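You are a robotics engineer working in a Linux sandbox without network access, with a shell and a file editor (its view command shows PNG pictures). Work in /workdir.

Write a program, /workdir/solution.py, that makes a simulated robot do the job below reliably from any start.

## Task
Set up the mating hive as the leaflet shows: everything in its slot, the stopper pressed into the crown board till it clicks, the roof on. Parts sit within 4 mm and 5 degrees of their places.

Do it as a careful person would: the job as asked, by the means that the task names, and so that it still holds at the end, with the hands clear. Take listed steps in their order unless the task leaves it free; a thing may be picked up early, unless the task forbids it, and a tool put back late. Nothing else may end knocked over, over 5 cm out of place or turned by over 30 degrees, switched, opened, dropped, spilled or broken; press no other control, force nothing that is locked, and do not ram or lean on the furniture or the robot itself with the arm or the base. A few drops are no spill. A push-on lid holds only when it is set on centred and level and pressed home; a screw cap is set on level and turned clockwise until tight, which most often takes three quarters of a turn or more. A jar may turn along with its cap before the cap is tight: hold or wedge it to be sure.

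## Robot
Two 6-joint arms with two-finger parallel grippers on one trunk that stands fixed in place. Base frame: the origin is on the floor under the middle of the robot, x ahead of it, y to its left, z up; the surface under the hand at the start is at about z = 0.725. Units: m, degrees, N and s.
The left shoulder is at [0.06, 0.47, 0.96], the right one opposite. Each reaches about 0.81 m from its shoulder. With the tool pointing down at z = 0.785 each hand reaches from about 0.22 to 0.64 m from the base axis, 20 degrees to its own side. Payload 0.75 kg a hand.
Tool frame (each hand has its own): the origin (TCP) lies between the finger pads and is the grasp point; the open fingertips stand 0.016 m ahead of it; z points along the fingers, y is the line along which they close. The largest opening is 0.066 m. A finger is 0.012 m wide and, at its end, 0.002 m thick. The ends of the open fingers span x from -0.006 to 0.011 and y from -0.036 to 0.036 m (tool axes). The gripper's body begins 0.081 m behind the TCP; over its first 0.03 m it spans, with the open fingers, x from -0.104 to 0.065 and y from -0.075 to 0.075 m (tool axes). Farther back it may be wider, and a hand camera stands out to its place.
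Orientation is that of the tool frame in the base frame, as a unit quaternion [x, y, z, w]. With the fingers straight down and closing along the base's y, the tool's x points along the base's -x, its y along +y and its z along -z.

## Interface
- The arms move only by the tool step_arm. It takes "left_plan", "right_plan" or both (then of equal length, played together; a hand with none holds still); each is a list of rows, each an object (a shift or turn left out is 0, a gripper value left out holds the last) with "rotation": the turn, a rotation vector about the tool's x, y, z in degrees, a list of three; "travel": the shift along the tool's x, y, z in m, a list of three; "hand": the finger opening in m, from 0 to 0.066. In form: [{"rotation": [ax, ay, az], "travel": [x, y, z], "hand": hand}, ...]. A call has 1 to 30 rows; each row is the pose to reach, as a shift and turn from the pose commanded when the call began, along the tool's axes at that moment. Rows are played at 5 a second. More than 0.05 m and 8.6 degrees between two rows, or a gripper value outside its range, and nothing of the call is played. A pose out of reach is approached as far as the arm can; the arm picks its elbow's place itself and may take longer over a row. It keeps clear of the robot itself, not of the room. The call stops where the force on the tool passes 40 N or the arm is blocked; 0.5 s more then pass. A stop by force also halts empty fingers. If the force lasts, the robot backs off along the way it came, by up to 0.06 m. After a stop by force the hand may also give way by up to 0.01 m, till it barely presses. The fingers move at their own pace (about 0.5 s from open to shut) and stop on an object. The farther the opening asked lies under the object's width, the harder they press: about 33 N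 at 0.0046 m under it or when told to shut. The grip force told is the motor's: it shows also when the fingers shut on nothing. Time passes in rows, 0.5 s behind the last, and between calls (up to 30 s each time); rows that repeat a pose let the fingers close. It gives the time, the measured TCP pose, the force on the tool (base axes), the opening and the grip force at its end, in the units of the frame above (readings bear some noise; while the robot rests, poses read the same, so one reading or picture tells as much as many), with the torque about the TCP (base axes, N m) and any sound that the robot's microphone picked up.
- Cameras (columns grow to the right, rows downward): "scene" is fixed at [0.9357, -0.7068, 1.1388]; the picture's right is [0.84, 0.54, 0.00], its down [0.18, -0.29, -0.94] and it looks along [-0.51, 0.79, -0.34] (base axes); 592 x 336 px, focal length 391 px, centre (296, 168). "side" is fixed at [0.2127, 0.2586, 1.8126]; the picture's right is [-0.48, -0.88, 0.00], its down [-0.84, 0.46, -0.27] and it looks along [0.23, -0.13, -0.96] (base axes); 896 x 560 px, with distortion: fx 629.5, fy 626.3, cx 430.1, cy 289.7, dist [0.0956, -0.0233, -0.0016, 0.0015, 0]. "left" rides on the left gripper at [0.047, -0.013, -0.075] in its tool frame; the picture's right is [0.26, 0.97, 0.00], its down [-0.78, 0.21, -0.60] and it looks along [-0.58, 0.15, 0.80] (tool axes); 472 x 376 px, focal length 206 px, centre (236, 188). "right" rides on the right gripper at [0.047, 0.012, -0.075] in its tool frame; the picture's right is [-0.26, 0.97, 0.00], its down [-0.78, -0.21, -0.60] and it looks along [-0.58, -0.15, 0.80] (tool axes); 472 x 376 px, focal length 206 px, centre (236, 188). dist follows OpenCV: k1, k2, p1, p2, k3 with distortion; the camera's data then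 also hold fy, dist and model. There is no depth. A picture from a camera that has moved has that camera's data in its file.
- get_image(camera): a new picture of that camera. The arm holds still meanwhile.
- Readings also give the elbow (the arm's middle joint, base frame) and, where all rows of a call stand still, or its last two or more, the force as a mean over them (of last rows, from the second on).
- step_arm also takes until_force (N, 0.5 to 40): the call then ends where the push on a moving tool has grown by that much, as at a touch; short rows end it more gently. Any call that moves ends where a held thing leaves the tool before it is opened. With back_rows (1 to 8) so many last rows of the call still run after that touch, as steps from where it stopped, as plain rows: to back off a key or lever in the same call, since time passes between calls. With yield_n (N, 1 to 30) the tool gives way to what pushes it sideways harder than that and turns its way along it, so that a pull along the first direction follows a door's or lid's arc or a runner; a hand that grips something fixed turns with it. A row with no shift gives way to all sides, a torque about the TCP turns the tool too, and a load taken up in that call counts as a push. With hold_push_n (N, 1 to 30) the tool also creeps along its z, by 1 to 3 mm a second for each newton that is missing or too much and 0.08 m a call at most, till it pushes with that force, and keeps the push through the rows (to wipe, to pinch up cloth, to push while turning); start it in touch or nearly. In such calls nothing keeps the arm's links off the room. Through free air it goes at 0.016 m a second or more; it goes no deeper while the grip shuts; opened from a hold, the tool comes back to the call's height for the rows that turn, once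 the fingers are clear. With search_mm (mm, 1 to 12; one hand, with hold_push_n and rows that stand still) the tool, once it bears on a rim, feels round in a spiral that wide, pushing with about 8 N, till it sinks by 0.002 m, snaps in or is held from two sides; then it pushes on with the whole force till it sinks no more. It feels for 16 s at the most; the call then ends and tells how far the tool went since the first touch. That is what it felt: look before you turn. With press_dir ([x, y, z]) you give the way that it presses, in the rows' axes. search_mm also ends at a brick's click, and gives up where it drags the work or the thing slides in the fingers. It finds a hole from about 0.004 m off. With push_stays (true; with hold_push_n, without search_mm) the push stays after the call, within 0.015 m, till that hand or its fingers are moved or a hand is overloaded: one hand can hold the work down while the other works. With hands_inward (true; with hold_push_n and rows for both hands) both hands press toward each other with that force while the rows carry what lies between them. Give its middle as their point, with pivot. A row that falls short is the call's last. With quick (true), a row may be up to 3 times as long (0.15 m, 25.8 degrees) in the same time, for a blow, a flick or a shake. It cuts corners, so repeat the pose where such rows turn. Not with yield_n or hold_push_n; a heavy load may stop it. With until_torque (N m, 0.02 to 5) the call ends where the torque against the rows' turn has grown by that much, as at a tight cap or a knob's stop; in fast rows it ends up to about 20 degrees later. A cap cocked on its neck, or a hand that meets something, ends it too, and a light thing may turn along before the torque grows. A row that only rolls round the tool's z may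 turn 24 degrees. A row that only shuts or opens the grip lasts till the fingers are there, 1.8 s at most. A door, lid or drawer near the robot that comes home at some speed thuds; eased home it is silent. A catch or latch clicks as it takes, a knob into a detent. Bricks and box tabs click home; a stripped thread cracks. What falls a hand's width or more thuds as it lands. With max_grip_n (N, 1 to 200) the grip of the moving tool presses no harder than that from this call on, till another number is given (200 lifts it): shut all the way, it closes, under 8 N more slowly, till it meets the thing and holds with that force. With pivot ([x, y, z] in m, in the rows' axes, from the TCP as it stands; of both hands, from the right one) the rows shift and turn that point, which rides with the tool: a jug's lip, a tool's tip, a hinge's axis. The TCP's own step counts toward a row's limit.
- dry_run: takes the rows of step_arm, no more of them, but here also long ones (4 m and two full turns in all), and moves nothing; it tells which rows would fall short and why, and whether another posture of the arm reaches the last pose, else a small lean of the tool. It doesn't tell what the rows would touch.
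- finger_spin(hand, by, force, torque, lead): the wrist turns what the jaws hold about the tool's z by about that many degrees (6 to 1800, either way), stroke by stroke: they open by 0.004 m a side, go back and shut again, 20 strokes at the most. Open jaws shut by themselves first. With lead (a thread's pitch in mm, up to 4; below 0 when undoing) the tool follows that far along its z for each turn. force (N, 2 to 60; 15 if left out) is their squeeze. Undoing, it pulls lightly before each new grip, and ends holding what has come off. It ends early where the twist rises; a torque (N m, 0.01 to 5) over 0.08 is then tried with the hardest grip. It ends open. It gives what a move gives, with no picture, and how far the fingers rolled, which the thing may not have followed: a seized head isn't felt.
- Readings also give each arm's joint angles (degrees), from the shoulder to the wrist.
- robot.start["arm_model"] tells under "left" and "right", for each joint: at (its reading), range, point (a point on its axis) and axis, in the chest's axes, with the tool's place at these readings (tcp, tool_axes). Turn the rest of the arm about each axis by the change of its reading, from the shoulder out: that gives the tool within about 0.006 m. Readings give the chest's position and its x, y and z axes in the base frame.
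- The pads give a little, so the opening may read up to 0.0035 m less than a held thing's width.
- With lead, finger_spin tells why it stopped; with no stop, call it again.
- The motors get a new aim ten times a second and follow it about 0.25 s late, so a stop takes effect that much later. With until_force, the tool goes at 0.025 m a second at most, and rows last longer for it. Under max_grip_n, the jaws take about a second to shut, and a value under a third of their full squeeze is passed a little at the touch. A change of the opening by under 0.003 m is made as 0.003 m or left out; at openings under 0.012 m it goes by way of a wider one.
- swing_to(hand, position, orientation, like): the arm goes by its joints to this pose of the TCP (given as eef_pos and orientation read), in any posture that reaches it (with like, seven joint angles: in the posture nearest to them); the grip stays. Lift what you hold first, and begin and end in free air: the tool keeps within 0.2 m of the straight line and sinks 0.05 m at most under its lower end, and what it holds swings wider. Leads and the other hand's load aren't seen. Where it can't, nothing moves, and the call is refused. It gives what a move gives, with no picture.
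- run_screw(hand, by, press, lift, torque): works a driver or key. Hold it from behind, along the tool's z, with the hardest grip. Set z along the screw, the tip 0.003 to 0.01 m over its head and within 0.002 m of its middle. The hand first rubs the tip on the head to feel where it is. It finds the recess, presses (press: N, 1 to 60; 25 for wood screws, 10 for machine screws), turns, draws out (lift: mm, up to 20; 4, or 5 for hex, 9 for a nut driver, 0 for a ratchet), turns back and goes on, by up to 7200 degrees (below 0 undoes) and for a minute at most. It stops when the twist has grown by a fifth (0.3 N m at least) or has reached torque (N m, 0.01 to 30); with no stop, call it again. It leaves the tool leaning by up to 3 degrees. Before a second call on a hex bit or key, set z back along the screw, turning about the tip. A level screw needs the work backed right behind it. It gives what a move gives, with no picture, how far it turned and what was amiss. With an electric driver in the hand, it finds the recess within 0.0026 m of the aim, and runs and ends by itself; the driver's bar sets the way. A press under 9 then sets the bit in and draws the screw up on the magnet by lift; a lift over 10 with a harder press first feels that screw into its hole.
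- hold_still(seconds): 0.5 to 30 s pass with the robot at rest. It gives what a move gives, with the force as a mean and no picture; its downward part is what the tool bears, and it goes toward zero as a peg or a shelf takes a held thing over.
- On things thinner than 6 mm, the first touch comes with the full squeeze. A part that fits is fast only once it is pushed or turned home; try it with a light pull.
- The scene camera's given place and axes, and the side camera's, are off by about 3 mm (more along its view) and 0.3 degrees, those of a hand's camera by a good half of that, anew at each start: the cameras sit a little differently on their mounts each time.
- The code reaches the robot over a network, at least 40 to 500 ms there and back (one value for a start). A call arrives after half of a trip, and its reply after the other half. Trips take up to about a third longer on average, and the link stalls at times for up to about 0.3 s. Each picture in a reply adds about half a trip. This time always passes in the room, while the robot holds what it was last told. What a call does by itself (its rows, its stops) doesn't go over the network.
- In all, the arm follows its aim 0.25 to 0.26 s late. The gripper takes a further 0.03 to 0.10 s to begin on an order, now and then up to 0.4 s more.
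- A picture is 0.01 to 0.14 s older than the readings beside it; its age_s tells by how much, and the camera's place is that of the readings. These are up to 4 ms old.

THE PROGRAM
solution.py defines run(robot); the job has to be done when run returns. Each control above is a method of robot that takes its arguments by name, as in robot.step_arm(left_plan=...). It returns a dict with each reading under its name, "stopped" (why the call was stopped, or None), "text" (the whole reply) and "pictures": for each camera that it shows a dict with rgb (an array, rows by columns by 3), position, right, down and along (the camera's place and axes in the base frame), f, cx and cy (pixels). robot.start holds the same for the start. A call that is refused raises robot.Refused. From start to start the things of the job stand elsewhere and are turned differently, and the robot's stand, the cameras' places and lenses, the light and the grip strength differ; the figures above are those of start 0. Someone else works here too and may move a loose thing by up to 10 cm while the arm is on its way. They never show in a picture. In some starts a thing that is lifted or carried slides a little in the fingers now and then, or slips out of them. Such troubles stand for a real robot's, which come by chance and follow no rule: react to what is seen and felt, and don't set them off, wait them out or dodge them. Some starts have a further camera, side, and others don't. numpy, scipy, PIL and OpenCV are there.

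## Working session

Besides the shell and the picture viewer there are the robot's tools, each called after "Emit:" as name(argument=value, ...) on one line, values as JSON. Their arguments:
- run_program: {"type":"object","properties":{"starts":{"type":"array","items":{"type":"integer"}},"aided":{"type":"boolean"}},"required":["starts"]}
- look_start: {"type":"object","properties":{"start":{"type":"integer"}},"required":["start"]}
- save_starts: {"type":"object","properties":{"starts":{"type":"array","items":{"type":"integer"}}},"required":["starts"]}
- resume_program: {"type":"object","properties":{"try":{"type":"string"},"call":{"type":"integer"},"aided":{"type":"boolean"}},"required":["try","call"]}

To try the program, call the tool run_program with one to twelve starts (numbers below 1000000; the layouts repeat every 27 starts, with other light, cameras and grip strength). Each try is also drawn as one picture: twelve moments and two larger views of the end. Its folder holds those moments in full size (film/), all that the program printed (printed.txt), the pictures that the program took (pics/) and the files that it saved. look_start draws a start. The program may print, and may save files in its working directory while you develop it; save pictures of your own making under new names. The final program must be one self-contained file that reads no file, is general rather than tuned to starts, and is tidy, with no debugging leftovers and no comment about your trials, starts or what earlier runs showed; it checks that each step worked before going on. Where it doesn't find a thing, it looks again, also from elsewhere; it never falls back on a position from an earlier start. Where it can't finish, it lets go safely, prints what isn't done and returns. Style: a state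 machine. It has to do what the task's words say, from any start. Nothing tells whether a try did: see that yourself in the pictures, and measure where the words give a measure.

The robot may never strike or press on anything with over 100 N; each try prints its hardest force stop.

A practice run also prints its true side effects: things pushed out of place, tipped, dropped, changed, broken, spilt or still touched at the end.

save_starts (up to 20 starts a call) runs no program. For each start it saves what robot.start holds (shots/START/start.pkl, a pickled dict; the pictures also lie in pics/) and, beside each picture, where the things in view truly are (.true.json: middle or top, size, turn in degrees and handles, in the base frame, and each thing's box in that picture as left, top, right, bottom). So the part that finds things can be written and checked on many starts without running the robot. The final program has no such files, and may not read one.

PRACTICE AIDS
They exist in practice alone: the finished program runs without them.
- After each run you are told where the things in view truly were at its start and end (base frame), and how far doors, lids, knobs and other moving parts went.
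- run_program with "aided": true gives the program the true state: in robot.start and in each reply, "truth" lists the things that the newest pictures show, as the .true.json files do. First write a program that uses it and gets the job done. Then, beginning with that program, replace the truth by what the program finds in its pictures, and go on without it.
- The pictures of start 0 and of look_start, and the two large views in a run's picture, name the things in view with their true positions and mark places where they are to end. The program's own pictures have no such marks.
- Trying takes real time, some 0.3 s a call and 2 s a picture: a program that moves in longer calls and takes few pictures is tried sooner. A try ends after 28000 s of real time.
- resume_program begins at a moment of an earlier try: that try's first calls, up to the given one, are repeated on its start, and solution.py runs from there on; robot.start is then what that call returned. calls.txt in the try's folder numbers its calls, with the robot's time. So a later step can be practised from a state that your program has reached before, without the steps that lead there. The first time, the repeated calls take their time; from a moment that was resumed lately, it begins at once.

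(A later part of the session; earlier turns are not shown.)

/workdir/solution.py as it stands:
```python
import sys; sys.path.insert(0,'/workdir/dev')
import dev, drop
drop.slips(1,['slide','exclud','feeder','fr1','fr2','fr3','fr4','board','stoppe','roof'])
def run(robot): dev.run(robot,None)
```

```bash
cd /workdir/dev; cat src/c_vision.py
```

```text
# ------------------------------------------------------------------ what is known

class Node:
    """A frame that rides on its parent, or stands in the room if it has none."""

    def __init__(self, name, T=EYE, parent=None):
        self.name, self.T, self.parent, self.slot = name, T, parent, None

    @property
    def world(self):
        return self.T if self.parent is None else self.parent.world @ self.T

    def rides_on(self, other):
        return self is other or (self.parent is not None and self.parent.rides_on(other))

    def state(self):
        return self.T

    def nudge(self, state, step):
        self.T = state @ step_pose(step)

    def basis(self):
        """The step of this frame for each of its uncertain quantities."""
        return np.eye(6)

    def sway(self, size):
        """The step of this frame in the room, as a function of all uncertain quantities."""
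        M = np.zeros((6, size)) if self.parent is None else adjoint(inv(self.T)) @ self.parent.sway(size)
        M[:, self.slot] += self.basis()
        return M


class Belief:
    """The joint covariance of all nodes, six quantities each."""

    def __init__(self):
        self.nodes, self.cov = [], np.zeros((0, 0))

    def reset(self, node, doubt):
        if node.slot is None:
            node.slot = slice(len(self.cov), len(self.cov) + 6)
            self.nodes.append(node)
            self.cov = np.pad(self.cov, (0, 6))
        self.cov[node.slot, :] = self.cov[:, node.slot] = 0
        self.loosen(node, doubt)

    def loosen(self, node, doubt):
        self.cov[node.slot, node.slot] += doubt @ doubt.T

    def relative(self, node, other):
        size = len(self.cov)
        return node.sway(size) - adjoint(inv(node.world) @ other.world) @ other.sway(size)

    def save(self):
        return [(n, n.parent, n.state()) for n in self.nodes], self.cov.copy()

    def restore(self, saved):
        for node, parent, state in saved[0]:
            node.parent = parent
            node.nudge(state, np.zeros(6))
        self.cov = saved[1].copy()


# ------------------------------------------------------------------ fitting shapes to pictures

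def features(rgb):
    """Brightness and two colour ratios, on a logarithmic scale."""
    c = np.log(np.asarray(rgb, np.float32) + 12)
    r, g, b = c[..., 0], c[..., 1], c[..., 2]
    return np.stack([(r + g) * 0.3, (r - g) * 1.2, b - (r + g) / 2], -1)


def colour_fit(seen, expected):
    """1 where the hue and saturation seen agree with those expected, falling to 0."""
    c, e = seen[..., 1:], expected[..., 1:]
    strength = (e * e).sum(-1)
    scale = np.clip((c * e).sum(-1) / (strength + 1e-6), 0.55, 1.35)
    off = ((c - scale[..., None] * e) ** 2).sum(-1)
    return 1 / (1 + (off / (0.02 + 0.03 * strength)) ** 2)


def sample(image, uv):
    uv = uv.astype(np.float32)
    return cv2.remap(image, uv[..., 0], uv[..., 1], cv2.INTER_LINEAR, borderMode=cv2.BORDER_REPLICATE)


def cast(things, o, d):
    """Distance, material and normal of what each ray meets first."""
    far, material, normal = np.full(len(d), np.inf), np.zeros(len(d), int), np.tile([0.0, 0, 1], (len(d), 1))
    for thing in things:
        T = thing.world
        R = T[:3, :3]
        rays, distance, stuff, n = thing.shape.cast((o - T[:3, 3]) @ R, d @ R)
        nearer = distance < far[rays]
        rays = rays[nearer]
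        far[rays], material[rays], normal[rays] = distance[nearer], stuff[nearer], n[nearer] @ R.T
    return far, material, normal


class Picture:
    def __init__(self, data, camera):
        self.camera, self.rgb = camera, data["rgb"]
        self.f = np.array([data["f"], data.get("fy", data["f"])])
        self.centre = np.array([data["cx"], data["cy"]]) - 0.5
        self.distortion = data.get("dist")
        self.size = np.array(self.rgb.shape[1::-1])
        self.soft = cv2.GaussianBlur(self.rgb.astype(np.float32), (0, 0), 0.6)
        self.features = features(self.soft)
        self.hidden = np.zeros(self.rgb.shape[:2], np.uint8)

    def project(self, points):
        local = apply(inv(self.camera.world), points)
        u = local[..., :2] / np.maximum(local[..., 2:], MM)
        if self.distortion is not None:
            k1, k2, p1, p2 = self.distortion[:4]
            x, y = u[..., 0], u[..., 1]
            r2 = np.minimum(x * x + y * y, 2)
            g = 1 + k1 * r2 + k2 * r2 * r2
            u = np.stack([x * g + 2 * p1 * x * y + p2 * (r2 + 2 * x * x), y * g + p1 * (r2 + 2 * y * y) + 2 * p2 * x * y], -1)
        return u * self.f + self.centre

    def cover(self, hulls, margin, mask=None):
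        """Marks the pixels behind convex bodies, given by their corners, as hidden."""
        mask = self.hidden if mask is None else mask
        depth = apply(inv(self.camera.world), hulls)[..., 2]
        for corners, ahead in zip(self.project(hulls), depth):
            if ahead.max() > 0.01:
                outline = cv2.convexHull(np.clip(corners, -3e4, 3e4).astype(np.int32))
                cv2.fillConvexPoly(mask, outline, 1)
                cv2.polylines(mask, [outline], True, 1, 2 * margin)

    def shows(self, uv, border=2):
        inside = np.all((uv >= border) & (uv <= self.size - 1 - border), -1)
        at = np.clip(np.rint(uv), 0, self.size - 1).astype(int)
        return inside & (self.hidden[at[..., 1], at[..., 0]] == 0)


class Outline:
    """The visible edge points of one thing in one picture, with the look of both sides."""

    def __init__(self, picture, thing, scene, most=350):
        self.picture, self.thing = picture, thing
        T, eye = thing.world, picture.camera.world[:3, 3]
        points, ways = apply(T, thing.shape.points), thing.shape.ways @ T[:3, :3].T
        uv = picture.project(points)
        i = np.flatnonzero(picture.shows(uv) & ((points - eye) @ picture.camera.world[:3, 2] > 0.02))
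        ray = unit(points[i] - eye)
        seen = cast(scene, eye, ray)[0] > np.linalg.norm(points[i] - eye, axis=1) - 0.4 * MM
        i, ray = i[seen], ray[seen]
        along = picture.project(points[i] + ways[i] * MM) - uv[i]
        normal = unit(along[:, ::-1] * [-1, 1])
        across = unit(np.cross(ray, ways[i]))
        across *= np.sign(((picture.project(points[i] + across * MM) - uv[i]) * normal).sum(1))[:, None]
        beside = unit(ray + across * np.array([0.25, -0.25, 2, -2])[:, None, None] / picture.f[0])
        far, material, facing = (x.reshape(4, len(i), *x.shape[1:]) for x in cast(scene, eye, beside.reshape(-1, 3)))
        up = np.clip(facing[..., 2:], 0, 1)
        looks = LOOKS[material, 0] * up + LOOKS[material, 1] * (1 - up)
        contrast = np.linalg.norm(looks[0] - looks[1], axis=1)
        crease = (np.abs((facing[0] * facing[1]).sum(1)) < 0.5) | (np.ptp(np.minimum(far[:2], 9), axis=0) > 0.015)
        crowded = (np.linalg.norm(looks[:2] - looks[2:], axis=2) > 0.12) | ((facing[:2] * facing[2:]).sum(2) < 0.5)
        length = np.minimum(np.linalg.norm(along, axis=1) * Shape.STEP / MM / 3, 1)
        weight = np.where(contrast > 0.12, np.minimum(contrast / 0.5, 1), 0.25 * crease) * length * 0.35 ** crowded.sum(0)
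        change = looks[0] - looks[1] + looks[2] - looks[3]
        k = np.flatnonzero(weight > 0.04)
        stride = max(1, len(k) / most)
        k = k[(np.arange(int(len(k) / stride)) * stride).astype(int)]
        self.points, self.normal, self.weight = thing.shape.points[i[k]], normal[k], weight[k] * stride
        self.looks, self.doubt = looks[2:, k], HUE_DOUBT[material[2:, k]]
        self.change, self.signed = unit(change[k]), np.linalg.norm(change[k], axis=1) > 0.24

    def profile(self, reach, pitch):
        """How much each place along each point's normal looks like that edge, and where it is."""
        uv = self.picture.project(apply(self.thing.world, self.points))
        gap, count = int(round(1 / pitch)), int(math.ceil(reach / pitch))
        t = np.arange(-count - 2 * gap, count + 2 * gap + 1) * pitch
        at = uv[:, None] + t[:, None] * self.normal[:, None]
        seen, light = sample(self.picture.features, at), sample(self.picture.soft, at)
        glare = np.clip((light[..., 0] - 238) / 15, 0, 0.85)

        def aside(values, pixels):
            return values[:, (2 + pixels) * gap:values.shape[1] - (2 - pixels) * gap]

        change = aside(seen, 1) - aside(seen, -1)
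        size = np.linalg.norm(change, axis=-1)
        agree = (change * self.change[:, None]).sum(-1) / (size + 1e-6)
        score = np.where(self.signed[:, None], np.clip(agree, 0, 1), 0.8) * size ** 2 / (size ** 2 + 0.006)
        for pixels, look, doubt in zip((2, -2), self.looks, self.doubt[..., None]):
            doubt = np.maximum(doubt, aside(glare, pixels) * (look[:, :1] > GLARING))
            score *= doubt + (1 - doubt) * colour_fit(aside(seen, pixels), look[:, None])
        slope = np.linalg.norm(aside(light, 1) - aside(light, -1), axis=-1)
        before, here, after = slope[:, :-2], slope[:, 1:-1], slope[:, 2:]
        peak = np.pad((here >= before) & (here > after), ((0, 0), (1, 1)))
        fine = np.clip(0.5 * (before - after) / np.minimum(before - 2 * here + after, -1e-6), -0.5, 0.5)
        shown = self.picture.shows(at, 1)
        return score * peak * aside(shown, 2) * aside(shown, -2), aside(t[None], 0) + np.pad(fine, ((0, 0), (1, 1))) * pitch

    def jacobian(self):
        """Pixels along the normals for a step of the thing."""
        nearby = self.picture.project(apply(self.thing.world, self.points + np.eye(4, 3)[:, None] * 1e-4))
        slope = ((nearby[:3] - nearby[3]) * self.normal).sum(2).T * 1e4
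        return np.c_[slope, np.cross(self.points, slope)]


class Fit:
    """Moves the nodes, within their uncertainty, till the things' edges fall on those seen."""
    TRUST = 0.25
    SHAKE = spread(0.15, 0.15, 0.25, 0.05, 0.05, 0.05)

    def __init__(self, belief, pictures, things, scene, tries=3, reach=60):
        self.belief, self.things, self.scene, self.reach = belief, things, scene, reach
        self.pairs = [(p, t) for p in pictures for t in things]
        self.start = [(node, node.state()) for node in belief.nodes]
        self.rng = np.random.default_rng(0)
        self.whiten()
        self.z, self.cov = np.zeros(self.root.shape[1]), np.eye(self.root.shape[1])
        self.draw()
        results = []
        for z in self.guesses(tries):
            self.set(z)
            self.refine(3.5, 2.2, 1.5)
            self.refine(1.3, 1.0)
            results.append((self.judge(), self.z))
        self.set(max(results, key=lambda r: r[0])[1])
        self.refine(1.0, 0.8)
        self.merit = self.judge()

    def whiten(self):
        """Finds the few independent unit normal quantities that show in the pictures."""
        M = np.array([self.belief.relative(t, p.camera) for p, t in self.pairs])
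        scaled = (M * np.array([1, 1, 1, 0.1, 0.1, 0.1])[:, None]).reshape(-1, M.shape[2])
        size, way = np.linalg.eigh(scaled @ self.belief.cov @ scaled.T)
        keep = size > 1e-10
        self.root = self.belief.cov @ scaled.T @ (way[:, keep] / np.sqrt(size[keep]))
        self.steps = dict(zip(self.pairs, M @ self.root))

    def set(self, z):
        self.z, x = z, self.root @ z
        for node, state in self.start:
            node.nudge(state, x[node.slot])

    def draw(self):
        self.lines = [o for o in (Outline(p, t, self.scene) for p, t in self.pairs) if len(o.points) > 2]
        if self.lines:
            self.J = np.vstack([o.jacobian() @ self.steps[o.picture, o.thing] for o in self.lines])
            self.weight = np.concatenate([o.weight for o in self.lines])
            ends = np.cumsum([0] + [len(o.points) for o in self.lines])
            self.rows = [slice(a, b) for a, b in zip(ends, ends[1:])]

    def profiles(self, reach, pitch=1.0):
        return (np.vstack(x) for x in zip(*(o.profile(reach, pitch) for o in self.lines)))

    def guesses(self, tries, draws=500):
        """Distinct starting points, from random sets of likely edge matches."""
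        if not self.lines:
            return [self.z]
        wander = np.linalg.norm(self.J, axis=1)
        reach = int(np.clip(2.5 * np.percentile(wander, 85) + 2, 4, self.reach))
        score, at = self.profiles(reach)
        odds = (score ** 2 * self.weight[:, None] * np.exp(-0.5 * (at / (1.5 * wander[:, None] + 1)) ** 2)).ravel()
        if odds.sum() <= 0:
            return [self.z]
        Z = [self.z[None]]
        for k in (2, 3, 4, 6):
            pick = self.rng.choice(len(odds), (draws, k), p=odds / odds.sum())
            A = self.J[pick // score.shape[1]]
            Z.append((A * np.linalg.solve(A @ A.transpose(0, 2, 1) + 0.7 * np.eye(k), at.ravel()[pick][..., None])).sum(1))
        Z = np.vstack(Z)
        some = self.rng.permutation(len(score))[:300]
        J, weight = self.J[some], self.weight[some] * len(score) / len(some)
        score, at, rows = score[some].astype(np.float32), at[some], np.arange(len(some))
        apart = np.subtract.outer(*[np.arange(score.shape[1], dtype=np.float32)] * 2)
        for width in (2.5, 1.8, 1.2):
            near = score[:, None, :] * np.exp(-0.5 * (apart / width) ** 2)
            where = np.clip(np.rint(Z @ J.T) + reach, 0, 2 * reach).astype(int)
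            value = near.max(2)[rows, where] * weight
            best = np.argsort(0.5 * (Z * Z).sum(1) - self.TRUST * value.sum(1))[:60]
            goal = at[rows, near.argmax(2)[rows, where[best]]]
            WJ = value[best][:, :, None] * J * self.TRUST / width
            Z = np.linalg.solve(WJ.transpose(0, 2, 1) @ J + np.eye(J.shape[1]), (WJ * goal[:, :, None]).sum(1)[..., None])[..., 0]
        out = []
        for z in Z:
            if len(out) < tries and all(np.average((J @ (z - y)) ** 2, weights=weight) > 4 for y in out):
                out.append(z)
        return out

    def matches(self, width):
        score, at = self.profiles(2.5 * width + 1, 0.5 if width < 2 else 1.0)
        near = score * np.exp(-0.5 * (at / width) ** 2)
        rows, k = np.arange(len(near)), near.argmax(1)
        return near[rows, k] * self.weight, at[rows, k]

    def refine(self, *widths):
        self.draw()
        for width in widths if self.lines else ():
            value, goal = self.matches(width)
            self.stiffness = value * self.TRUST / (0.5 * width) ** 2
            WJ = self.J * self.stiffness[:, None]
            self.set(self.z + np.linalg.solve(WJ.T @ self.J + np.eye(len(self.z)), WJ.T @ goal - self.z))

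    def judge(self):
        """Sets for each thing the edge length that should show, and the share of it that does."""
        self.due, found, self.convincing = dict.fromkeys(self.things, 0.0), dict.fromkeys(self.things, 0.0), []
        if self.lines:
            value = self.matches(1.0)[0]
            for line, rows in zip(self.lines, self.rows):
                found[line.thing] += value[rows].sum()
                self.due[line.thing] += line.weight.sum()
                if value[rows].sum() > 5 + 0.1 * line.weight.sum():
                    self.convincing.append((line, rows))
        self.share = {t: found[t] / (self.due[t] + 1) for t in self.things}
        return self.TRUST * (sum(found.values()) - 0.3 * sum(self.due.values())) - 0.5 * self.z @ self.z

    def keep(self):
        """Narrows the belief by what was clearly seen, allowing for small errors of shape and lens."""
        gain = np.eye(len(self.z))
        for line, rows in self.convincing:
            J, steps = line.jacobian(), self.steps[line.picture, line.thing]
            told = (J * self.stiffness[rows, None]).T @ J
            shake = adjoint(inv(line.thing.world) @ line.picture.camera.world) @ self.SHAKE
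            gain += steps.T @ np.linalg.solve(np.eye(6) + told @ shake @ shake.T, told) @ steps
        self.belief.cov = self.belief.cov - self.root @ (np.eye(len(gain)) - np.linalg.inv(gain)) @ self.root.T
```

```bash
cd /workdir/dev; cat src/d_search.py; cat src/b_things.py
```

```text
# ------------------------------------------------------------------ searching by colour

FIELD = np.array([(0.16, -0.58), (0.72, 0.58)])


def table_look(picture):
    """The features of the bare table in this picture."""
    x, y = np.meshgrid(np.linspace(0.25, 0.65, 50), np.linspace(-0.55, 0.55, 120))
    points = np.c_[x.ravel(), y.ravel(), np.full(x.size, TABLE)]
    uv = picture.project(points)
    seen = sample(picture.features, uv[None])[0][picture.shows(uv)]
    seen = seen[np.all(np.abs(seen - TABLE_LOOK) < (0.42, 0.17, 0.2), 1)]
    return np.median(seen, 0) if len(seen) > 100 else TABLE_LOOK


def palette(picture):
    """Four looks of each material in this picture's light, from dull to bright, where its colours may burn out."""
    up, side = np.moveaxis(LOOKS + table_look(picture) - TABLE_LOOK, 1, 0)
    bright, red, blue = np.moveaxis([side, (side + up) / 2, up, up + (0.12, 0, 0)], 2, 0)
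    logs = np.stack([bright + red / 4, bright - red / 4, bright + 0.6 * blue], -1) / 0.6
    return features(np.minimum(np.exp(logs) - 12, 255))


def likeness(seen, looks, shade=1.0):
    """For each pixel, from 0 to 1, how much it is like one of the looks. Being darker counts by the share shade."""
    best = 0
    for look in looks:
        strength = np.linalg.norm(look[..., 1:] - TABLE_LOOK[1:], axis=-1, keepdims=True)
        off = (seen - look) / np.float32((0.2, 0.06, 0.07) + strength * (0, 0.12, 0.15))
        off[..., 0] *= np.where(off[..., 0] < 0, shade, 1)
        best = np.maximum(best, 1 / (1 + (off * off).sum(-1) / 4) ** 3)
    return best


def look_alike(shape, materials):
    """Whether a shape shows any colour much like one of the materials. The leaflet shows them all."""
    return shape is LEAFLET or any(np.linalg.norm(LOOKS[a, 0, 1:] - LOOKS[b, 0, 1:]) < 0.45 for a in shape.materials for b in materials)


def scattered(places, scores, count, crowd):
    """The indices of the best places, but of no more than a crowd close together."""
    out = []
    for k in np.argsort(-scores)[:50 * count]:
        if len(out) < count and (np.linalg.norm(places[out] - places[k], axis=1) < 0.06).sum() < crowd:
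            out.append(k)
    return out


class Hunt:
    """Finds poses at which the outline of a convex body is filled with its colours, and no more."""
    WAYS = np.array([(math.cos(a), math.sin(a)) for a in np.arange(0.2, 2 * math.pi, math.pi / 6)], np.float32)

    def __init__(self, pictures, hull, materials, others, rng):
        self.hull, self.rng, self.views = hull, rng, []
        self.middle = (hull.min(0) + hull.max(0)) / 2
        for picture in pictures:
            covered, mistakable = picture.hidden.copy(), picture.hidden.copy()
            for other in others:
                for mask in (covered, mistakable)[:1 + look_alike(other.shape, materials)]:
                    picture.cover(apply(other.world, other.shape.hull)[None], 1, mask)
            looks = palette(picture)[:3]
            like = likeness(picture.features, looks[:, list(materials)].reshape(-1, 3))
            like = like / (like + likeness(picture.features, looks[:1, MATERIAL["table"]]) + 0.08) * (mistakable == 0)
            shown = (covered == 0) | (like > 0.4)
            self.views.append((picture, np.pad((like - 0.4) * shown, 1), np.pad(shown, 1)))

    def score(self, poses):
        return self.measure(poses)[0]

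    def fill(self, T):
        """How much the part of the body that shows, at a pose, has its colours."""
        _, inside, showing = self.measure(T[None])
        return (0.4 * showing + inside)[0] / (showing[0] + 0.1)

    def measure(self, poses):
        total = np.zeros((3, len(poses)))
        for picture, like, shown in self.views:
            middle = apply(poses, self.middle[None])[:, 0]
            ahead = (middle - picture.camera.world[:3, 3]) @ picture.camera.world[:3, 2] > 0.08
            i = np.flatnonzero(ahead & (np.abs(picture.project(middle) - picture.size / 2) < picture.size * 0.6).all(1))
            uv = picture.project(apply(poses[i], self.hull)).astype(np.float32)
            rim = np.take_along_axis(uv, (uv @ self.WAYS.T).argmax(1)[..., None], 1)
            rim = np.concatenate([rim, (rim + np.roll(rim, 1, 1)) / 2, (rim + 3 * np.roll(rim, 1, 1)) / 4], 1)
            centre = rim.mean(1, keepdims=True)
            out = rim - centre
            band = unit(out) * (2 + 0.06 * np.linalg.norm(out, axis=2, keepdims=True))
            rings = np.stack([centre + out * 0.45, rim - band, rim + 1.3 * band])
            u, v = np.moveaxis(np.clip(rings + 1.5, 0, picture.size + 1).astype(int), -1, 0)
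            colour = like[v, u].mean(2)
            inside, showing = (0.4, 0.6) @ colour[:2], (0.4, 0.6) @ shown[v[:2], u[:2]].mean(2)
            total[:, i] += inside - 0.8 * colour[2] * showing, inside, showing
        return total

    def stand(self, places, turns):
        """Poses with the middle over x, y and the lowest corner at z."""
        poses = np.tile(EYE, (len(places), 1, 1))
        poses[:, :3, :3] = turns
        poses[:, :3, 3] = places - np.c_[(turns @ self.middle)[:, :2], (turns[:, 2] @ self.hull.T).min(1)]
        return poses

    def field(self):
        """Where the body's middle may be; that of a large one also somewhat beyond the arms' reach."""
        return FIELD + [(0, 0), (np.ptp(self.hull, axis=0).max() / 6, 0)]

    def best(self, rests, tumbled=False, count=4, draws=7000):
        """The likeliest poses, resting on the table in one of the given ways or lying anyhow."""
        rng = self.rng
        places = np.c_[rng.uniform(*self.field(), (draws, 2)), np.full(draws, TABLE)]
        turns = Rotation.from_rotvec(rng.uniform(-math.pi, math.pi, (draws, 1)) * (0, 0, 1)).as_matrix()
        turns = turns @ np.array(rests)[rng.integers(len(rests), size=draws), :3, :3]
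        return self.climb(places, turns, tumbled, count)

    def fallen(self, T, draws=30000):
        """The likeliest poses after a fall from the given one, on top of whatever was below."""
        rng, middle = self.rng, apply(T, self.middle)
        heights = TABLE + rng.random(draws) * np.clip(middle[2] - TABLE, 0, 0.14)
        places = np.c_[middle[:2] + rng.normal(size=(draws, 2)) * 0.045, heights]
        turns = Rotation.from_rotvec(rng.normal(size=(draws, 3)) * rng.choice((0.1, 0.4, 1.5), (draws, 1))).as_matrix()
        return self.climb(places, turns @ T[:3, :3], True, 3)

    def climb(self, places, turns, tumbled, count):
        rng = self.rng
        keep = scattered(places, self.score(self.stand(places, turns)), 40, 10)
        places, turns = places[keep], turns[keep]
        free = np.array([1, 1, tumbled, tumbled, tumbled, 1])
        for k, size in enumerate((1, 1, 0.5, 0.5, 0.25, 0.12) + (0.7, 0.5, 0.35, 0.25, 0.25, 0.12) * 2 * tumbled):
            steps = rng.normal(size=(len(places), 30, 6)) * free * size * (0.014, 0.014, 0.008, 0.4, 0.4, 0.4)
            steps[:, 0] = 0
            near = (places[:, None] + steps[..., :3]).reshape(-1, 3)
            near = np.clip(near, *np.c_[self.field(), (TABLE, np.inf)])
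            turned = Rotation.from_rotvec(steps[..., 3:].reshape(-1, 3)).as_matrix() @ np.repeat(turns, 30, 0)
            scores = self.score(self.stand(near, turned)).reshape(-1, 30)
            keep = scores.argmax(1) + 30 * np.arange(len(places))
            keep = keep[np.argsort(-scores.max(1))[:max(70 - 6 * k, 14)]]
            places, turns, scores = near[keep], turned[keep], scores.flat[keep]
        poses, out = self.stand(places, turns), []
        for k in np.argsort(-scores):
            if scores[k] > max(0.15, 0.45 * scores.max()) and not any(self.same(poses[k], poses[i]) for i in out):
                out.append(k)
        return list(poses[out][scattered(places[out], scores[out], count, 2)])

    def same(self, A, B):
        apart = np.linalg.norm(apply(A, self.hull)[:, None] - apply(B, self.hull), axis=2)
        return apart.min(1).mean() < 0.008 + 0.06 * np.ptp(self.hull, axis=0).max()


class Rummage(Hunt):
    """Finds poses of a thing that may lie on or in others: its faces explain the pictures better than these do."""

    def __init__(self, pictures, shape, others, ground, rng):
        self.hull, self.middle, self.rng, self.views = shape.hull, shape.middle, rng, []
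        self.solid, self.room = shape.solid, sum((other.boxes() for other in others), TABLE_TOP)
        materials = sorted(shape.materials)
        self.points, self.normals, stuff = shape.skin()
        self.layer = np.searchsorted(materials, stuff)
        for picture in pictures:
            seen, looks = cv2.resize(picture.features, picture.size // 2, interpolation=cv2.INTER_AREA), palette(picture)
            rows, columns = np.indices(seen.shape[:2])
            seen = np.stack([seen, cv2.GaussianBlur(seen, (0, 0), 1.5)])
            eye, R = picture.camera.world[:3, 3], picture.camera.world[:3, :3]
            rays = unit(np.c_[(np.c_[columns.ravel(), rows.ravel()] * 2 + 0.5 - picture.centre) / picture.f, np.ones(rows.size)]) @ R.T
            depth, expected, _ = (x.reshape(*rows.shape, *x.shape[1:]) for x in cast(others, eye, rays))
            foot = (eye + rays * (TABLE - eye[2]) / np.minimum(rays[:, 2:], -MM))[:, :2].reshape(*rows.shape, 2)
            unknown = np.isinf(depth) & ((foot < ground[0] - 0.04) | (foot > ground[1] + 0.04)).any(2) | (expected == MATERIAL["paper"])
            like = np.array([likeness(seen, looks[:, m], 0.7).max(0) for m in materials])
            odds = np.log((0.75 * like + 0.2 * like.max(0) + 0.05) / (likeness(seen, looks[:, expected], 0.5).max(0) + 0.05)) / 3
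            odds = np.where(unknown, np.minimum(odds, (like - 0.7) / 3), odds)
            depth[picture.hidden[::2, ::2] > 0] = 0
            self.views.append((picture, np.pad(odds, ((0, 0), (1, 1), (1, 1))), np.pad(depth, 1)))

    def score(self, poses):
        """Less for floating, and for reaching into other things."""
        gaps = self.solid.gaps(poses, self.room, 0.015) if len(poses) < 5000 else 0
        return self.measure(poses)[0] - 12 * len(self.views) * np.maximum(np.abs(gaps) - 0.003, 0)

    def fill(self, T):
        odds, showing = self.measure(T[None])
        return 0.4 + odds[0] / (showing[0] + 0.1)

    def measure(self, poses):
        some = slice(None, 40 if len(poses) > 5000 else 160)
        points, normals, layer = np.float32(self.points[some]), np.float32(self.normals[some]), self.layer[some]
        total = np.zeros((2, len(poses)))
        for picture, odds, depth in self.views:
            local = np.float32(inv(picture.camera.world) @ poses)
            at = apply(local, points)
            far = np.sqrt((at * at).sum(2))
            facing = np.maximum(-(at * (normals @ np.swapaxes(local[:, :3, :3], 1, 2))).sum(2) / far, 0)
            uv = at[..., :2] / np.maximum(at[..., 2:], MM) * np.float32(picture.f / 2) + np.float32(picture.centre / 2 + 1.25)
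            u, v = np.moveaxis(np.clip(uv, 0, picture.size // 2 + 1).astype(int), -1, 0)
            showing = 4 * facing * (far < depth[v, u] + 0.004)
            total += (showing * odds[layer, v, u]).mean(1), showing.mean(1)
        return total


# ------------------------------------------------------------------ the things

# Brightness, redness and blueness (see features) of each material beyond those of the table,
# on faces that look up and on faces that look sideways.
COLOURS = {
    "table": ((0, 0, 0), (0, 0, 0)),
    "yellow": ((0.58, 0.12, -0.7), (0.3, 0.28, -1.05)),
    "pine": ((0.37, 0.19, -0.35), (0.25, 0.28, -0.5)),
    "ply": ((0.47, 0.28, -0.48), (0.1, 0.38, -0.6)),
    "beech": ((0.33, 0.3, -0.44), (0, 0.36, -0.55)),
    "walnut": ((0, 0.29, -0.37), (-0.2, 0.39, -0.57)),
    "cream": ((0.55, 0.11, -0.25), (0.28, 0.23, -0.42)),
    "comb": ((0.45, 0.36, -0.85), (0.02, 0.45, -0.87)),
    "cork": ((0.44, 0.28, -0.47), (0.05, 0.34, -0.53)),
    "white": ((0.63, 0.04, -0.03), (0.36, 0.08, -0.14)),
    "paper": ((0.65, 0.04, -0.04), (0.6, 0.04, -0.04)),
    "fondant": ((0.35, 0.07, -0.24), (0.35, 0.07, -0.24)),
    "green": ((0.15, -0.45, -0.22), (-0.18, -0.35, -0.3)),
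    "red": ((0.25, 1.16, -0.56), (0.05, 1.23, -0.63)),
    "teal": ((0.06, -0.43, 0.18), (-0.21, -0.36, 0.11)),
    "dark": ((-0.32, 0.13, -0.17), (-0.36, 0.16, -0.24)),
    "hole": ((-0.09, 0.09, -0.11), (-0.09, 0.09, -0.11)),
}
TABLE_LOOK = np.array([2.72, -0.04, 0.03])
LOOKS = TABLE_LOOK + np.array(list(COLOURS.values()))
GLARING = TABLE_LOOK[0] + 0.22
MATERIAL = {name: i for i, name in enumerate(COLOURS)}
HUE_DOUBT = np.array([{"table": 0.5, "dark": 0.9, "hole": 0.8}.get(name, 0.15) for name in COLOURS])


def outermost(points):
    """The few points that span most of the convex hull."""
    ways = np.vstack([CORNERS * weights for weights in ((1, 1, 1), (4, 1, 1), (1, 4, 1), (1, 1, 4))])
    return points[np.unique((points @ ways.T).argmax(0))]


class Shape:
    """A solid of boxes (x0, x1, y0, y1, z0, z1, material) and upright cones
    (r0, r1, z0, z1, material), given in mm, with points along its edges."""
    STEP = 2.5 * MM

    def __init__(self, boxes, cones=(), solid=None):
        spans = np.array([b[:6] for b in boxes], float).reshape(-1, 3, 2) * MM
        self.lo, self.hi = spans.min(2), spans.max(2)
        self.material = np.array([MATERIAL[b[6]] for b in boxes], int)
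        self.cones = [(*np.array(c[:4]) * MM, MATERIAL[c[4]]) for c in cones]
        self.solid = Boxes.of(solid or boxes)
        points, ways = (np.vstack(x) for x in zip(*self.edges()))
        first = np.sort(np.unique(points.round(4), axis=0, return_index=True)[1])
        self.points, self.ways = points[first], ways[first]
        self.low, self.high = self.points.min(0), self.points.max(0)
        self.middle = (self.low + self.high) / 2
        self.materials = {*self.material, *(c[4] for c in self.cones)} - {MATERIAL["dark"], MATERIAL["hole"]}
        self.hull = outermost(self.points if cones and not boxes else self.solid.corners().reshape(-1, 3))

    def edges(self):
        axes = np.eye(3)
        for lo, hi in zip(self.lo, self.hi):
            for a in range(3):
                n = int((hi[a] - lo[a]) / self.STEP + 0.5)
                u, v = axes[(a + 1) % 3], axes[(a + 2) % 3]
                for corner in (0 * u, u, v, u + v):
                    p = lo + (hi - lo) * (corner + np.outer((np.arange(n) + 0.5) / max(n, 1), axes[a]))
                    around = np.sort([self.filling(p + 2e-5 * w) for w in (u + v, u - v, v - u, -u - v)], 0)
                    count = (around > 0).sum(0)
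                    keep = (count % 2 == 1) | ((count == 2) & (around[2] != around[3]))
                    yield p[keep], np.tile(axes[a], (keep.sum(), 1))
        out = np.array([rz(a)[:3, 0] for a in range(0, 360, 5)])
        for r0, r1, z0, z1, _ in self.cones:
            foot, top = r0 * out + z0 * axes[2], r1 * out + z1 * axes[2]
            for rim in (foot, top):
                yield rim[::2], np.cross(axes[2], out[::2])
            for z in np.arange(z0 + self.STEP, z1, self.STEP):
                yield foot + (top - foot) * (z - z0) / (z1 - z0), unit(top - foot)

    def skin(self, count=300):
        """Points spread evenly over the outside, with their normals and materials."""
        spots, size = np.outer(np.arange(count), (0.8567, 0.7339, 0.6287, 0.5386)) % 1, self.high - self.low
        side = np.searchsorted(np.cumsum(np.tile(1 / size, 2)), spots[:, 3] * 2 * (1 / size).sum())
        found = []
        for spot, way in zip(self.low + size * spots[:, :3], np.vstack([np.eye(3), -np.eye(3)])[side]):
            _, (far,), (stuff,), (normal,) = self.cast(spot + way, -way[None])
            if far < 2 and stuff in self.materials:
                found.append((spot + way * (1 - far), normal, stuff))
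        return map(np.array, zip(*found))

    def filling(self, p):
        inside = np.all((p[:, None] > self.lo) & (p[:, None] < self.hi), 2)
        return (inside * self.material).max(1, initial=0)

    def cast(self, o, d):
        """Which of the unit rays d from o hit, and distance, material and normal for these."""
        r = 1 / np.where(np.abs(d) < 1e-9, 1e-9, d)
        a, b = (self.low - MM - o) * r, (self.high + MM - o) * r
        near = np.flatnonzero(np.maximum(np.minimum(a, b).max(1), 0) < np.maximum(a, b).min(1))
        d, r = d[near], r[near].astype(np.float32)
        far, material, normal = np.full(len(d), np.inf), np.zeros(len(d), int), np.zeros((len(d), 3))
        if len(self.lo) and len(d):
            lo, hi = (self.lo - o).astype(np.float32), (self.hi - o).astype(np.float32)
            ends = [(lo[:, k] * r[:, k, None], hi[:, k] * r[:, k, None]) for k in range(3)]
            enter = [np.minimum(*e) for e in ends]
            first = np.maximum(np.maximum(enter[0], enter[1]), enter[2])
            last = np.minimum(np.minimum(np.maximum(*ends[0]), np.maximum(*ends[1])), np.maximum(*ends[2]))
            first = np.where((first < last) & (first > 0), first, np.inf)
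            box, rows = first.argmin(1), np.arange(len(d))
            axis = np.argmax([e[rows, box] for e in enter], 0)
            far[:], material[:] = first[rows, box], self.material[box]
            normal[rows, axis] = -np.sign(d[rows, axis])
        for r0, r1, z0, z1, stuff in self.cones if len(d) else ():
            slope = (r1 - r0) / (z1 - z0)
            radius = r0 + slope * (o[2] - z0)
            A = d[:, 0] ** 2 + d[:, 1] ** 2 - (slope * d[:, 2]) ** 2
            B = d[:, :2] @ o[:2] - radius * slope * d[:, 2]
            root = B * B - A * (o[:2] @ o[:2] - radius ** 2)
            wall = (-B - np.sqrt(np.maximum(root, 0))) / np.where(np.abs(A) < 1e-9, 1e-9, A)
            p = o + d * wall[:, None]
            hits = [(wall, (root > 0) & (p[:, 2] > z0) & (p[:, 2] < z1), unit(p * [1, 1, 0]))]
            for rim, z, sign in ((r0, z0, -1), (r1, z1, 1)):
                cap = (z - o[2]) * r[:, 2]
                inside = np.linalg.norm(o[:2] + d[:, :2] * cap[:, None], axis=1) < rim
                hits.append((cap, inside, np.tile([0, 0, sign], (len(d), 1))))
            for distance, hit, n in hits:
                hit = hit & (distance > 0) & (distance < far)
                far[hit], material[hit], normal[hit] = distance[hit], stuff, n[hit]
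        return near, far, material, normal


def both(box, axis):
    """A box and its mirror image along the axis."""
    return [box, tuple(-v if i // 2 == axis else v for i, v in enumerate(box))]


FRAME_SLOTS = (-85, -50, -15, 20)
RACK_SLOTS = (-84, -40, 4, 48)
RACK_END_SLOT = 90
PORCH = -40


def hive_shape():
    walls = both((-119, 119, 60, 66, 0, 118, "yellow"), 1) + both((113, 119, -60, 60, 0, 118, "yellow"), 0)
    liner = both((105, 113, -60, 60, 0, 112, "pine"), 0) + [(-105, 105, -52, 52, 0, 12, "pine")]
    for box in ((-105, 43, 52, 60, 0, 102), (49, 105, 52, 60, 0, 112), (49, 54, 47, 52, 0, 100)):
        liner += both((*box, "pine"), 1)
    ends = [-105] + [x + side for x in FRAME_SLOTS for side in (-10, 10)] + [43]
    for x0, x1 in zip(ends[::2], ends[1::2]):
        liner += both((x0, x1, 52, 60, 102, 112, "pine"), 1)
    porch = (both((26, 32, -71.4, -66, 12, 44, "pine"), 0) + both((19, 32, -75.3, -71.4, 12, 44, "pine"), 0)
             + [(-36, 36, -88, -66, 4, 12, "pine"), (-16, 16, -66.1, -66, 14, 25.5, "dark")])
    return Shape(walls + liner + [(x0 + PORCH, x1 + PORCH, *rest) for x0, x1, *rest in porch])


def rack_shape():
    rails = [(x + side * 10.2, x + side * 15.4) for x in RACK_SLOTS for side in (1, -1)]
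    rails += [(RACK_END_SLOT + side * 3, RACK_END_SLOT + side * 8.6) for side in (1, -1)]
    return Shape([(-107, 107, -60, 60, 0, 12, "walnut")] + [(*x, -57, 57, 12, 26, "walnut") for x in rails])


def slide_shape():
    body = [(-25, 25, 0, 3.4, 0, 56, "red"), (-8, 8, -18, 0, 39, 56, "red")]
    return Shape(body + [(k * 4.5 - 1, k * 4.5 + 1, -0.05, 3.45, 3.5, 16, "dark") for k in range(-3, 4)], solid=body)


HIVE, RACK, SLIDE = hive_shape(), rack_shape(), slide_shape()
EXCLUDER = Shape([(-2, 2, -59, 59, 0, 98, "green")])
FEEDER = Shape(both((21.5, 24.5, -51, 51, 0, 97, "white"), 0) + both((-21.5, 21.5, 48, 51, 0, 97, "white"), 1)
               + [(-21.5, 21.5, -4, 4, 62, 97, "white"), (-21.5, 21.5, -48, 48, 3, 62, "fondant"),
                  (-21.5, 21.5, -48, 48, 0, 3, "white")])
FRAME = Shape([(-9, 9, -59, 59, 79, 88, "cream"), (-8.9, 8.9, -41, 41, 6, 79, "comb"), (-9, 9, -41, 41, 0, 6, "cream")]
              + both((-9, 9, 41, 47, 0, 79, "cream"), 1), solid=[(-9, 9, -59, 59, 79, 88), (-9, 9, -47, 47, 0, 79)])
CROWN = Shape([(-112, 112, -59, 59, 0, 6, "ply")] + both((40, 95, -8.6, 8.6, 6, 23, "beech"), 0), [(12, 12, 6, 6.05, "hole")])
STOPPER = Shape([], [(11.5, 13.3, 0, 22, "cork")], solid=[(-12, 12, -12, 12, 0, 22)])
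ROOF = Shape([(-126.3, 126.3, -73.3, 73.3, 0, 45.6, "teal"), (-44.5, 44.5, -9.7, 9.7, 45.6, 65.2, "beech")])
HOLDER = Shape([(-32.5, 32.5, -40, 40, 0, 11.5, "beech")] + both((2.7, 8.4, -37, 37, 11.5, 32, "beech"), 0))
LEAFLET = Shape([(-210, 210, 0, 3, 0, 297, "paper")])
```

```bash
cd /workdir/dev; cat dev.py; cat drop.py; cat rum.py | head -80; ls /workdir/runs | tail -30; ls /workdir/runs/*/cases 2>/dev/null | wc -l
```

```text
"""Development harness: logs, overlays, replay."""
import os
os.environ.setdefault('OMP_NUM_THREADS','1'); os.environ.setdefault('OPENBLAS_NUM_THREADS','1')
import sys, time, pickle, traceback, glob, re
sys.path.insert(0,'/workdir/dev')
import main
from main import *
from world import true_pose, NAMES
np.set_printoptions(precision=2,suppress=True,linewidth=200)
def _print(*a):
    print(*a)
    if isinstance(a[-1],ValueError): traceback.print_exc(file=sys.stdout)
main.print=_print
class Logged:
    def __init__(s,r):
        s.t0=time.time(); s.r=r; s.start=r.start; s.Refused=r.Refused; s.n=0; s.clock=0; s.truth={}; s.f=open('log.pkl','wb'); s.put('start',{},r.start)
    def put(s,name,a,rep):
        pickle.dump((name,a,rep),s.f); s.f.flush()
        if isinstance(rep,dict):
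            s.clock=rep.get('clock',s.clock)
            if name!='get_image': s.last=rep
            if rep.get('truth'): s.truth=rep['truth']
    def __getattr__(s,name):
        def f(**a):
            try: rep=getattr(s.r,name)(**a)
            except s.Refused as e: s.put(name,a,str(e)); raise
            s.n+=1; s.put(name,a,rep)
            if time.time()-s.t0>3000: raise TimeoutError('dev limit')
            if name!='get_image':
                extra=[l for l in rep['text'].split('\n') if l.strip() and not l.startswith(('clock','left_','right_','chest','left joints allow','right joints allow','stops so far'))]
                if extra: print('   [%d] %s'%(s.n,' | '.join(extra)[:400]))
            return rep
        return f
def read_log(run):
    f=open(f'/workdir/runs/{run}/log.pkl','rb'); out=[]
    while True:
        try: out.append(pickle.load(f))
        except EOFError: return out
def read_first(run): return pickle.load(open(f'/workdir/runs/{run}/log.pkl','rb'))[2]
class Replay:
    class Refused(Exception): pass
    def __init__(s,run): s.L=read_log(run); s.start=s.L[0][2]; s.i=0; s.n=0; s.clock=0; s.truth={}
    def __getattr__(s,name):
        def f(**a):
            s.i+=1
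            if s.i>=len(s.L): raise SystemExit('end of log')
            n,b,rep=s.L[s.i]
            if n!=name or set(a)!=set(b) and name!='get_image' or a.get('camera')!=b.get('camera'): raise SystemExit(f'diverged at {s.i}: {name} {list(a)} vs {n} {list(b)}')
            if isinstance(rep,str): raise s.Refused(rep)
            s.n+=1; s.clock=rep.get('clock',s.clock)
            if name!='get_image': s.last=rep
            if rep.get('truth'): s.truth=rep['truth']
            return rep
        return f
def overlay(job,pictures,things,tag,k=2):
    ims=[]; dots=[]
    for p in pictures[:4]:
        im=cv2.resize(p.rgb,None,fx=k,fy=k,interpolation=cv2.INTER_CUBIC)
        for t in things:
            o=Outline(p,t,list(dict.fromkeys(job.known()+[t])),900)
            if not len(o.points): continue
            score,at=o.profile(3.5,0.5); v=(score*np.exp(-0.5*at**2)).max(1)
            for u,x in zip((p.project(apply(t.world,o.points))+.5)*k-.5,v): im[int(round(u[1])),int(round(u[0]))]=(0,255,0) if x>.45 else (0,0,255) if x>.15 else (255,0,255)
        ims.append(im)
    os.makedirs('ov',exist_ok=True); cv2.imwrite(f'ov/{job.robot.n:04d}_{tag}.jpg',np.hstack(ims)[...,::-1],[1,92,cv2.IMWRITE_JPEG_SAMPLING_FACTOR,cv2.IMWRITE_JPEG_SAMPLING_FACTOR_444])
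def short(t): return t.name.replace('comb frame ','fr').split()[-1][:6]
def vs_truth(job,things):
    out=[]
    for t in things:
        c=[u for u in job.robot.truth or () if t.name.startswith(u['name'])]
        if c and t.name!='leaflet':
            u=min(c,key=lambda u:np.linalg.norm(u['centre']-t.centre())); T=t.world
            out.append('%s%s y%+.0f t%.0f/%.0f'%(short(t),((t.centre()-u['centre'])*1000).round(0),(math.degrees(math.atan2(T[1,0],T[0,0]))-u['yaw']+90)%180-90,math.degrees(math.acos(min(1,T[2,2]))),u['tilt']))
    return ' '.join(out)
class Dev(Job):
    def say(s,*a): print('%4d %5.0fs'%(s.robot.n,s.robot.clock),*a,flush=True)
    depth=0
    def match(s,pictures,things):
        if not s.depth: s.snap(pictures,things)
        t0=time.process_time(); s.depth+=1; lost=super().match(pictures,things); s.depth-=1
        if s.depth: return lost
        f=s.fit; txt=' '.join('%s %.2f/%.0f'%(short(t),f.share[t],f.due[t]) for t in f.things if f.due[t]>1)
        held=[t for t in things if t in s.parts and (isinstance(t.parent,Arm) or t.parent is s.hive) and s.hive in things and t is s.part]
        for t in held:
            g=min(t.goals,key=lambda g:angle_between(g,inv(s.hive.world)@t.world)); e=step_between(g,inv(s.hive.world)@t.world)
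            txt+=' | off %s %s'%((g[:3,:3]@e[:3]*1000).round(1),np.degrees(g[:3,:3]@e[3:]).round(1))
        s.say('match',''.join(p.camera.arm.name[0] for p in pictures),txt,'LOST '+str([t.name for t in lost]) if lost else '','%.1fs'%(time.process_time()-t0),vs_truth(s,things[:2]))
        overlay(s,pictures,things,'m'); return lost
    def case(s,thing,pictures):
        os.makedirs('cases',exist_ok=True)
        P=[(dict(rgb=p.rgb,f=p.f[0],cx=p.centre[0]+.5,cy=p.centre[1]+.5),s.arms.index(p.camera.arm),p.camera.read,p.hidden,p.truth) for p in pictures]
        pickle.dump((s.data(),s.things.index(thing),P),open('cases/%04d_%s.pkl'%(s.robot.n,short(thing)),'wb'))
    def spot(s,thing,pictures,*more,**kw):
        if thing.tumbles and len(pictures)>1: s.case(thing,pictures)
        t0=time.process_time(); ok=super().spot(thing,pictures,*more,**kw)
        if ok or len(pictures)>1: s.say('spot',thing.name,len(pictures),ok,'%.2f/%.0f'%(s.fit.share[thing],s.fit.due[thing]) if ok else '',thing.centre().round(3),'%.1fs'%(time.process_time()-t0),vs_truth(s,[thing]) if ok else '')
        if ok: overlay(s,list({p:0 for p,t in s.fit.pairs}),s.family(thing),'s'+short(thing))
        return ok
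    def lower(s,arm,T,points,*a):
        ok=super().lower(arm,T,points,*a)
        s.say('   lower',ok,((arm.T-T)[:3,3]*1000).round(1),'miss %.1f'%(arm.miss(T,points)*1000),'F',s.robot.last.get(arm.name+'_ft_force')); return ok
    def take(s,arm,thing,grip):
        T=thing.world@grip.T
        s.say('take',arm.name,thing.name,'tilt %.0f'%math.degrees(math.acos(np.clip(-T[2,2],-1,1))),'q',joints_for(arm.shoulder,T).round(0),'w %.1f'%(grip.width*1000)); super().take(arm,thing,grip); s.say('   width %.1f'%(arm.width*1000))
    def choose(s):
        if not getattr(s,'told',0): s.told=1; s.say('ALL',vs_truth(s,s.known()),[a.error for a in s.arms])
        s.dump(); return super().choose()
    def photo(s,arm):
        p=super().photo(arm); p.n=s.robot.n; p.truth=s.robot.truth; return p
    def snap(s,pictures,things):
        with open('snaps.pkl','ab') as f: pickle.dump(dict(s.data(),n=s.robot.n,pics=[p.n for p in pictures],things=[s.things.index(t) for t in things],part=s.part and s.things.index(s.part)),f)
    def dump(s): os.makedirs('st',exist_ok=True); pickle.dump(s.data(),open(f'st/{s.robot.n:04d}.pkl','wb'))
    def data(s):
        idx=lambda n:None if n is None else s.belief.nodes.index(n)
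        d={'nodes':[(idx(n.parent),n.state(),{k:getattr(n,k) for k in ('known','seen','tumbles','placed','bias','way','aim','aim_is_exact','opening','read','width') if hasattr(n,k)}) for n in s.belief.nodes],'cov':s.belief.cov,'stations':s.stations,'ground':s.planner.ground}
        return d
    def load(s,path):
        d=pickle.load(open(path,'rb')) if isinstance(path,str) else path; N=s.belief.nodes
        for n,(p,st,more) in zip(N,d['nodes']):
            n.parent=None if p is None else N[p]; n.__dict__.update(more); n.nudge(st,np.zeros(6))
        s.belief.cov=d['cov']; s.stations=d['stations']; g=d.get('ground'); s.planner.ground=FIELD if g is None or np.array_equal(g,FIELD) else np.array([g.min(0),g.max(0)]); s.planner.searching=False
        for t in s.things: t.seen=t.seen or t.known
class Surveyor(Dev):
    def survey(s):
        s.look_round(SURVEY); s.say('ALL',vs_truth(s,s.known()),[a.error for a in s.arms]); s.dump()
def survey(robot):
    out=sys.stdout; sys.stdout=open('log.txt','w'); Surveyor(Logged(robot)).run(); sys.stdout.close(); sys.stdout=out
def run(robot,resume=None):
    out=sys.stdout; sys.stdout=open('log.txt','w',buffering=1)
    try: run_(robot,resume)
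    finally: sys.stdout.close(); sys.stdout=out
    L=open('log.txt').read().split('\n'); c=Counter(re.sub(r'[0-9.]{3,}','',l)[:70] for l in L if l.startswith(('Trouble','Not done','The hive is','Traceback')))
    print('; '.join('%s x%d'%kv for kv in c.items()),'|',L[-2][:160])
def run_(robot,resume=None):
    t0=time.time()
    if resume:
        class R:
            start=dict(robot.start,**{k:v for k,v in read_first(resume[0]).items() if k not in('truth',)})
            def __getattr__(s,n): return getattr(robot,n)
        r=Logged(R()); job=Dev(r); job.load(f'/workdir/runs/{resume[0]}/st/{resume[1]:04d}.pkl'); r.n=resume[1]
    else: r=Logged(robot); job=Dev(r)
    try: job.run()
    except Exception: traceback.print_exc(file=sys.stdout)
    job.say('END placed',[short(p) for p in job.parts if p.placed],'real %.0fs'%(time.time()-t0))
def full(run): return os.path.basename(sorted(glob.glob(f'/workdir/runs/{run}*'))[0])
def resumed(run):
    m=re.search(r"\('(\w+)',(\d+)\)",open(f'/workdir/runs/{run}/solution.py').read()); return m and (m[1],int(m[2]))
if __name__=='__main__':
    os.system('rm -rf /tmp/rp'); os.makedirs('/tmp/rp'); os.chdir('/tmp/rp'); name=full(sys.argv[1]); r=Replay(name); job=Dev(r); R=resumed(name)
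    if R: job.load(f'/workdir/runs/{R[0]}/st/{R[1]:04d}.pkl'); r.n=R[1]
    job.run()
"""Practice: lets the held part fall at a chosen place, then lets the job recover it."""
import dev
from dev import *
def make(where,tilt=35,axis=(0,1,0),spin=0,times=1):
    class X(Dev):
        drops=0; first=None
        def choose(s):
            if s.first and s.first.placed: return None
            return super().choose()
        def seat(s):
            arm,part=s.arm,s.part; s.first=s.first or part
            if s.drops>=times: return super().seat()
            s.drops+=1; W=part.world
            at=where(s) if callable(where) else np.array(where)
            Rs=[rz(a)@pose(R=W[:3,:3])@turn(axis,k*tilt) for a in ([spin] if spin else range(0,360,20)) for k in(1,-1)]
            for R in Rs: R[:3,3]=at-apply(R,part.shape.middle)
            for R in sorted(Rs,key=lambda R:-leeway(arm.shoulder,R@inv(part.T))):
                if s.go(arm,R@inv(part.T),must=False): break
            arm.grip(WIDE); s.photo(arm); arm.glide(shift(z=40)@arm.T); arm.grip(0); part.T=inv(arm.T)@R
            s.say('DROPPED',[(u['centre'],u['yaw'],u['tilt']) for u in s.robot.truth if part.name.startswith(u['name']) and np.linalg.norm(u['centre']-at)<.2])
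            raise Trouble('dropped')
    dev.Dev=X
def storm(seed,names,places=(0,.5,1,1),stop=False):
    """Drops each named part once, somewhere on its way."""
    rng=np.random.default_rng(seed); B=dev.Dev
    class X(B):
        done=set(); origin={}
        def pick(s):
            s.origin.setdefault(s.part,s.part.centre()); return super().pick()
        def choose(s):
            if stop and all(p.placed for p in s.parts if short(p) in names): return None
            return super().choose()
        def seat(s):
            arm,part=s.arm,s.part
            if part in s.done or short(part) not in names: return super().seat()
            s.done.add(part); G=s.site(part)@part.stops[0]@s.goal; room=s.planner.room(part)
            for _ in range(40):
                f=rng.choice(places); at=s.origin[part]*(1-f)+f*apply(G,part.shape.middle)+rng.normal(size=3)*.025
                R=turn(rng.normal(size=3),rng.uniform(10,40))@pose(R=(G if f>.7 else part.world)[:3,:3]); at[2]=TABLE; R[:3,3]=at-apply(R,part.shape.middle)
                while (part.shape.solid.moved(R)+gripper(WIDE).moved(R@inv(part.T))).gaps(EYE,room)[0]<.035 and R[2,3]<1.2: R[2,3]+=.005
                R[2,3]+=rng.uniform(0,.03)
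                if leeway(arm.shoulder,R@inv(part.T))>5 and s.go(arm,R@inv(part.T),must=False): break
            arm.grip(WIDE); s.photo(arm); arm.glide(arm.T@shift(z=-40)); arm.grip(0); part.T=inv(arm.T)@R; s.photo(arm)
            s.say('DROPPED',part.name,f,at,[(u['centre'],u['yaw'],u['tilt']) for u in s.robot.truth if part.name.startswith(u['name']) and all(np.linalg.norm(u['centre']-t.centre())>.017 for t in s.parts if t.shape is part.shape and t is not part)])
            raise Trouble('dropped')
    dev.Dev=X
def slips(seed,names):
    """Lets each named part slip once while it is lowered into the hive."""
    rng=np.random.default_rng(seed+os.getpid()); B=dev.Dev
    class X(B):
        done=set(); count={}
        def lower(s,arm,T,points,*a):
            part=arm.load
            if part is None or part in s.done or short(part) not in names or points is FINGERTIPS: return super().lower(arm,T,points,*a)
            s.count.setdefault(part,int(rng.integers(len(part.stops)-1)))
            if s.count[part]>0: s.count[part]-=1; return super().lower(arm,T,points,*a)
            s.done.add(part); f=rng.uniform(0,.8); arm.glide(arm.T@step_pose(step_between(arm.T,T)*f),pace=.008); W=part.world
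            arm.grip(min(arm.width+.008,WIDE)); arm.glide(arm.T@shift(z=-35)); arm.grip(0); part.T=inv(arm.T)@W; s.photo(arm)
            s.say('SLIPPED',part.name,'%.0f'%((inv(s.hive.world)@W-s.goal)[2,3]*1000),[(u['centre'],u['yaw'],u['tilt']) for u in s.robot.truth if part.name.startswith(u['name']) and all(np.linalg.norm(u['centre']-t.centre())>.017 for t in s.parts if t.shape is part.shape and t is not part)])
            raise Trouble('dropped')
    dev.Dev=X
from dev import *
def load_case(path):
    d,k,P=pickle.load(open(path,'rb'))
    class R:
        start=read_first('028_start7'); n=0; clock=0; truth=[]
        class Refused(Exception): pass
    job=Dev(R()); job.load(d); pics=[]
    for data,a,read,hidden,truth in P:
        S=Sight(job.arms[a]); S.read=read; p=Picture(data,S); p.hidden=hidden; p.truth=truth; pics.append(p)
    thing=job.things[k]; c=[u for p in pics for u in p.truth or () if thing.name.startswith(u['name'])]
    c=[u for u in c if all(np.linalg.norm(u['centre']-t.centre())>0.017 for t in job.known() if t.shape is thing.shape and t is not thing)]
    R.truth=c
    return job,thing,pics,c[0] if c else None
057_start1030
057_start1032
057_start1035
057_start1036
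057_start1037
057_start1038
057_start1039
057_start1040
057_start1041
057_start1042
057_start1043
058_start1030
059_start2001
059_start2002
059_start2003
059_start2004
059_start2005
059_start2006
059_start2007
059_start2008
059_start2009
059_start2010
059_start2011
059_start2012
060_start1001
060_start1004
060_start1008
060_start1012
060_start1040
060_start1043
699
```

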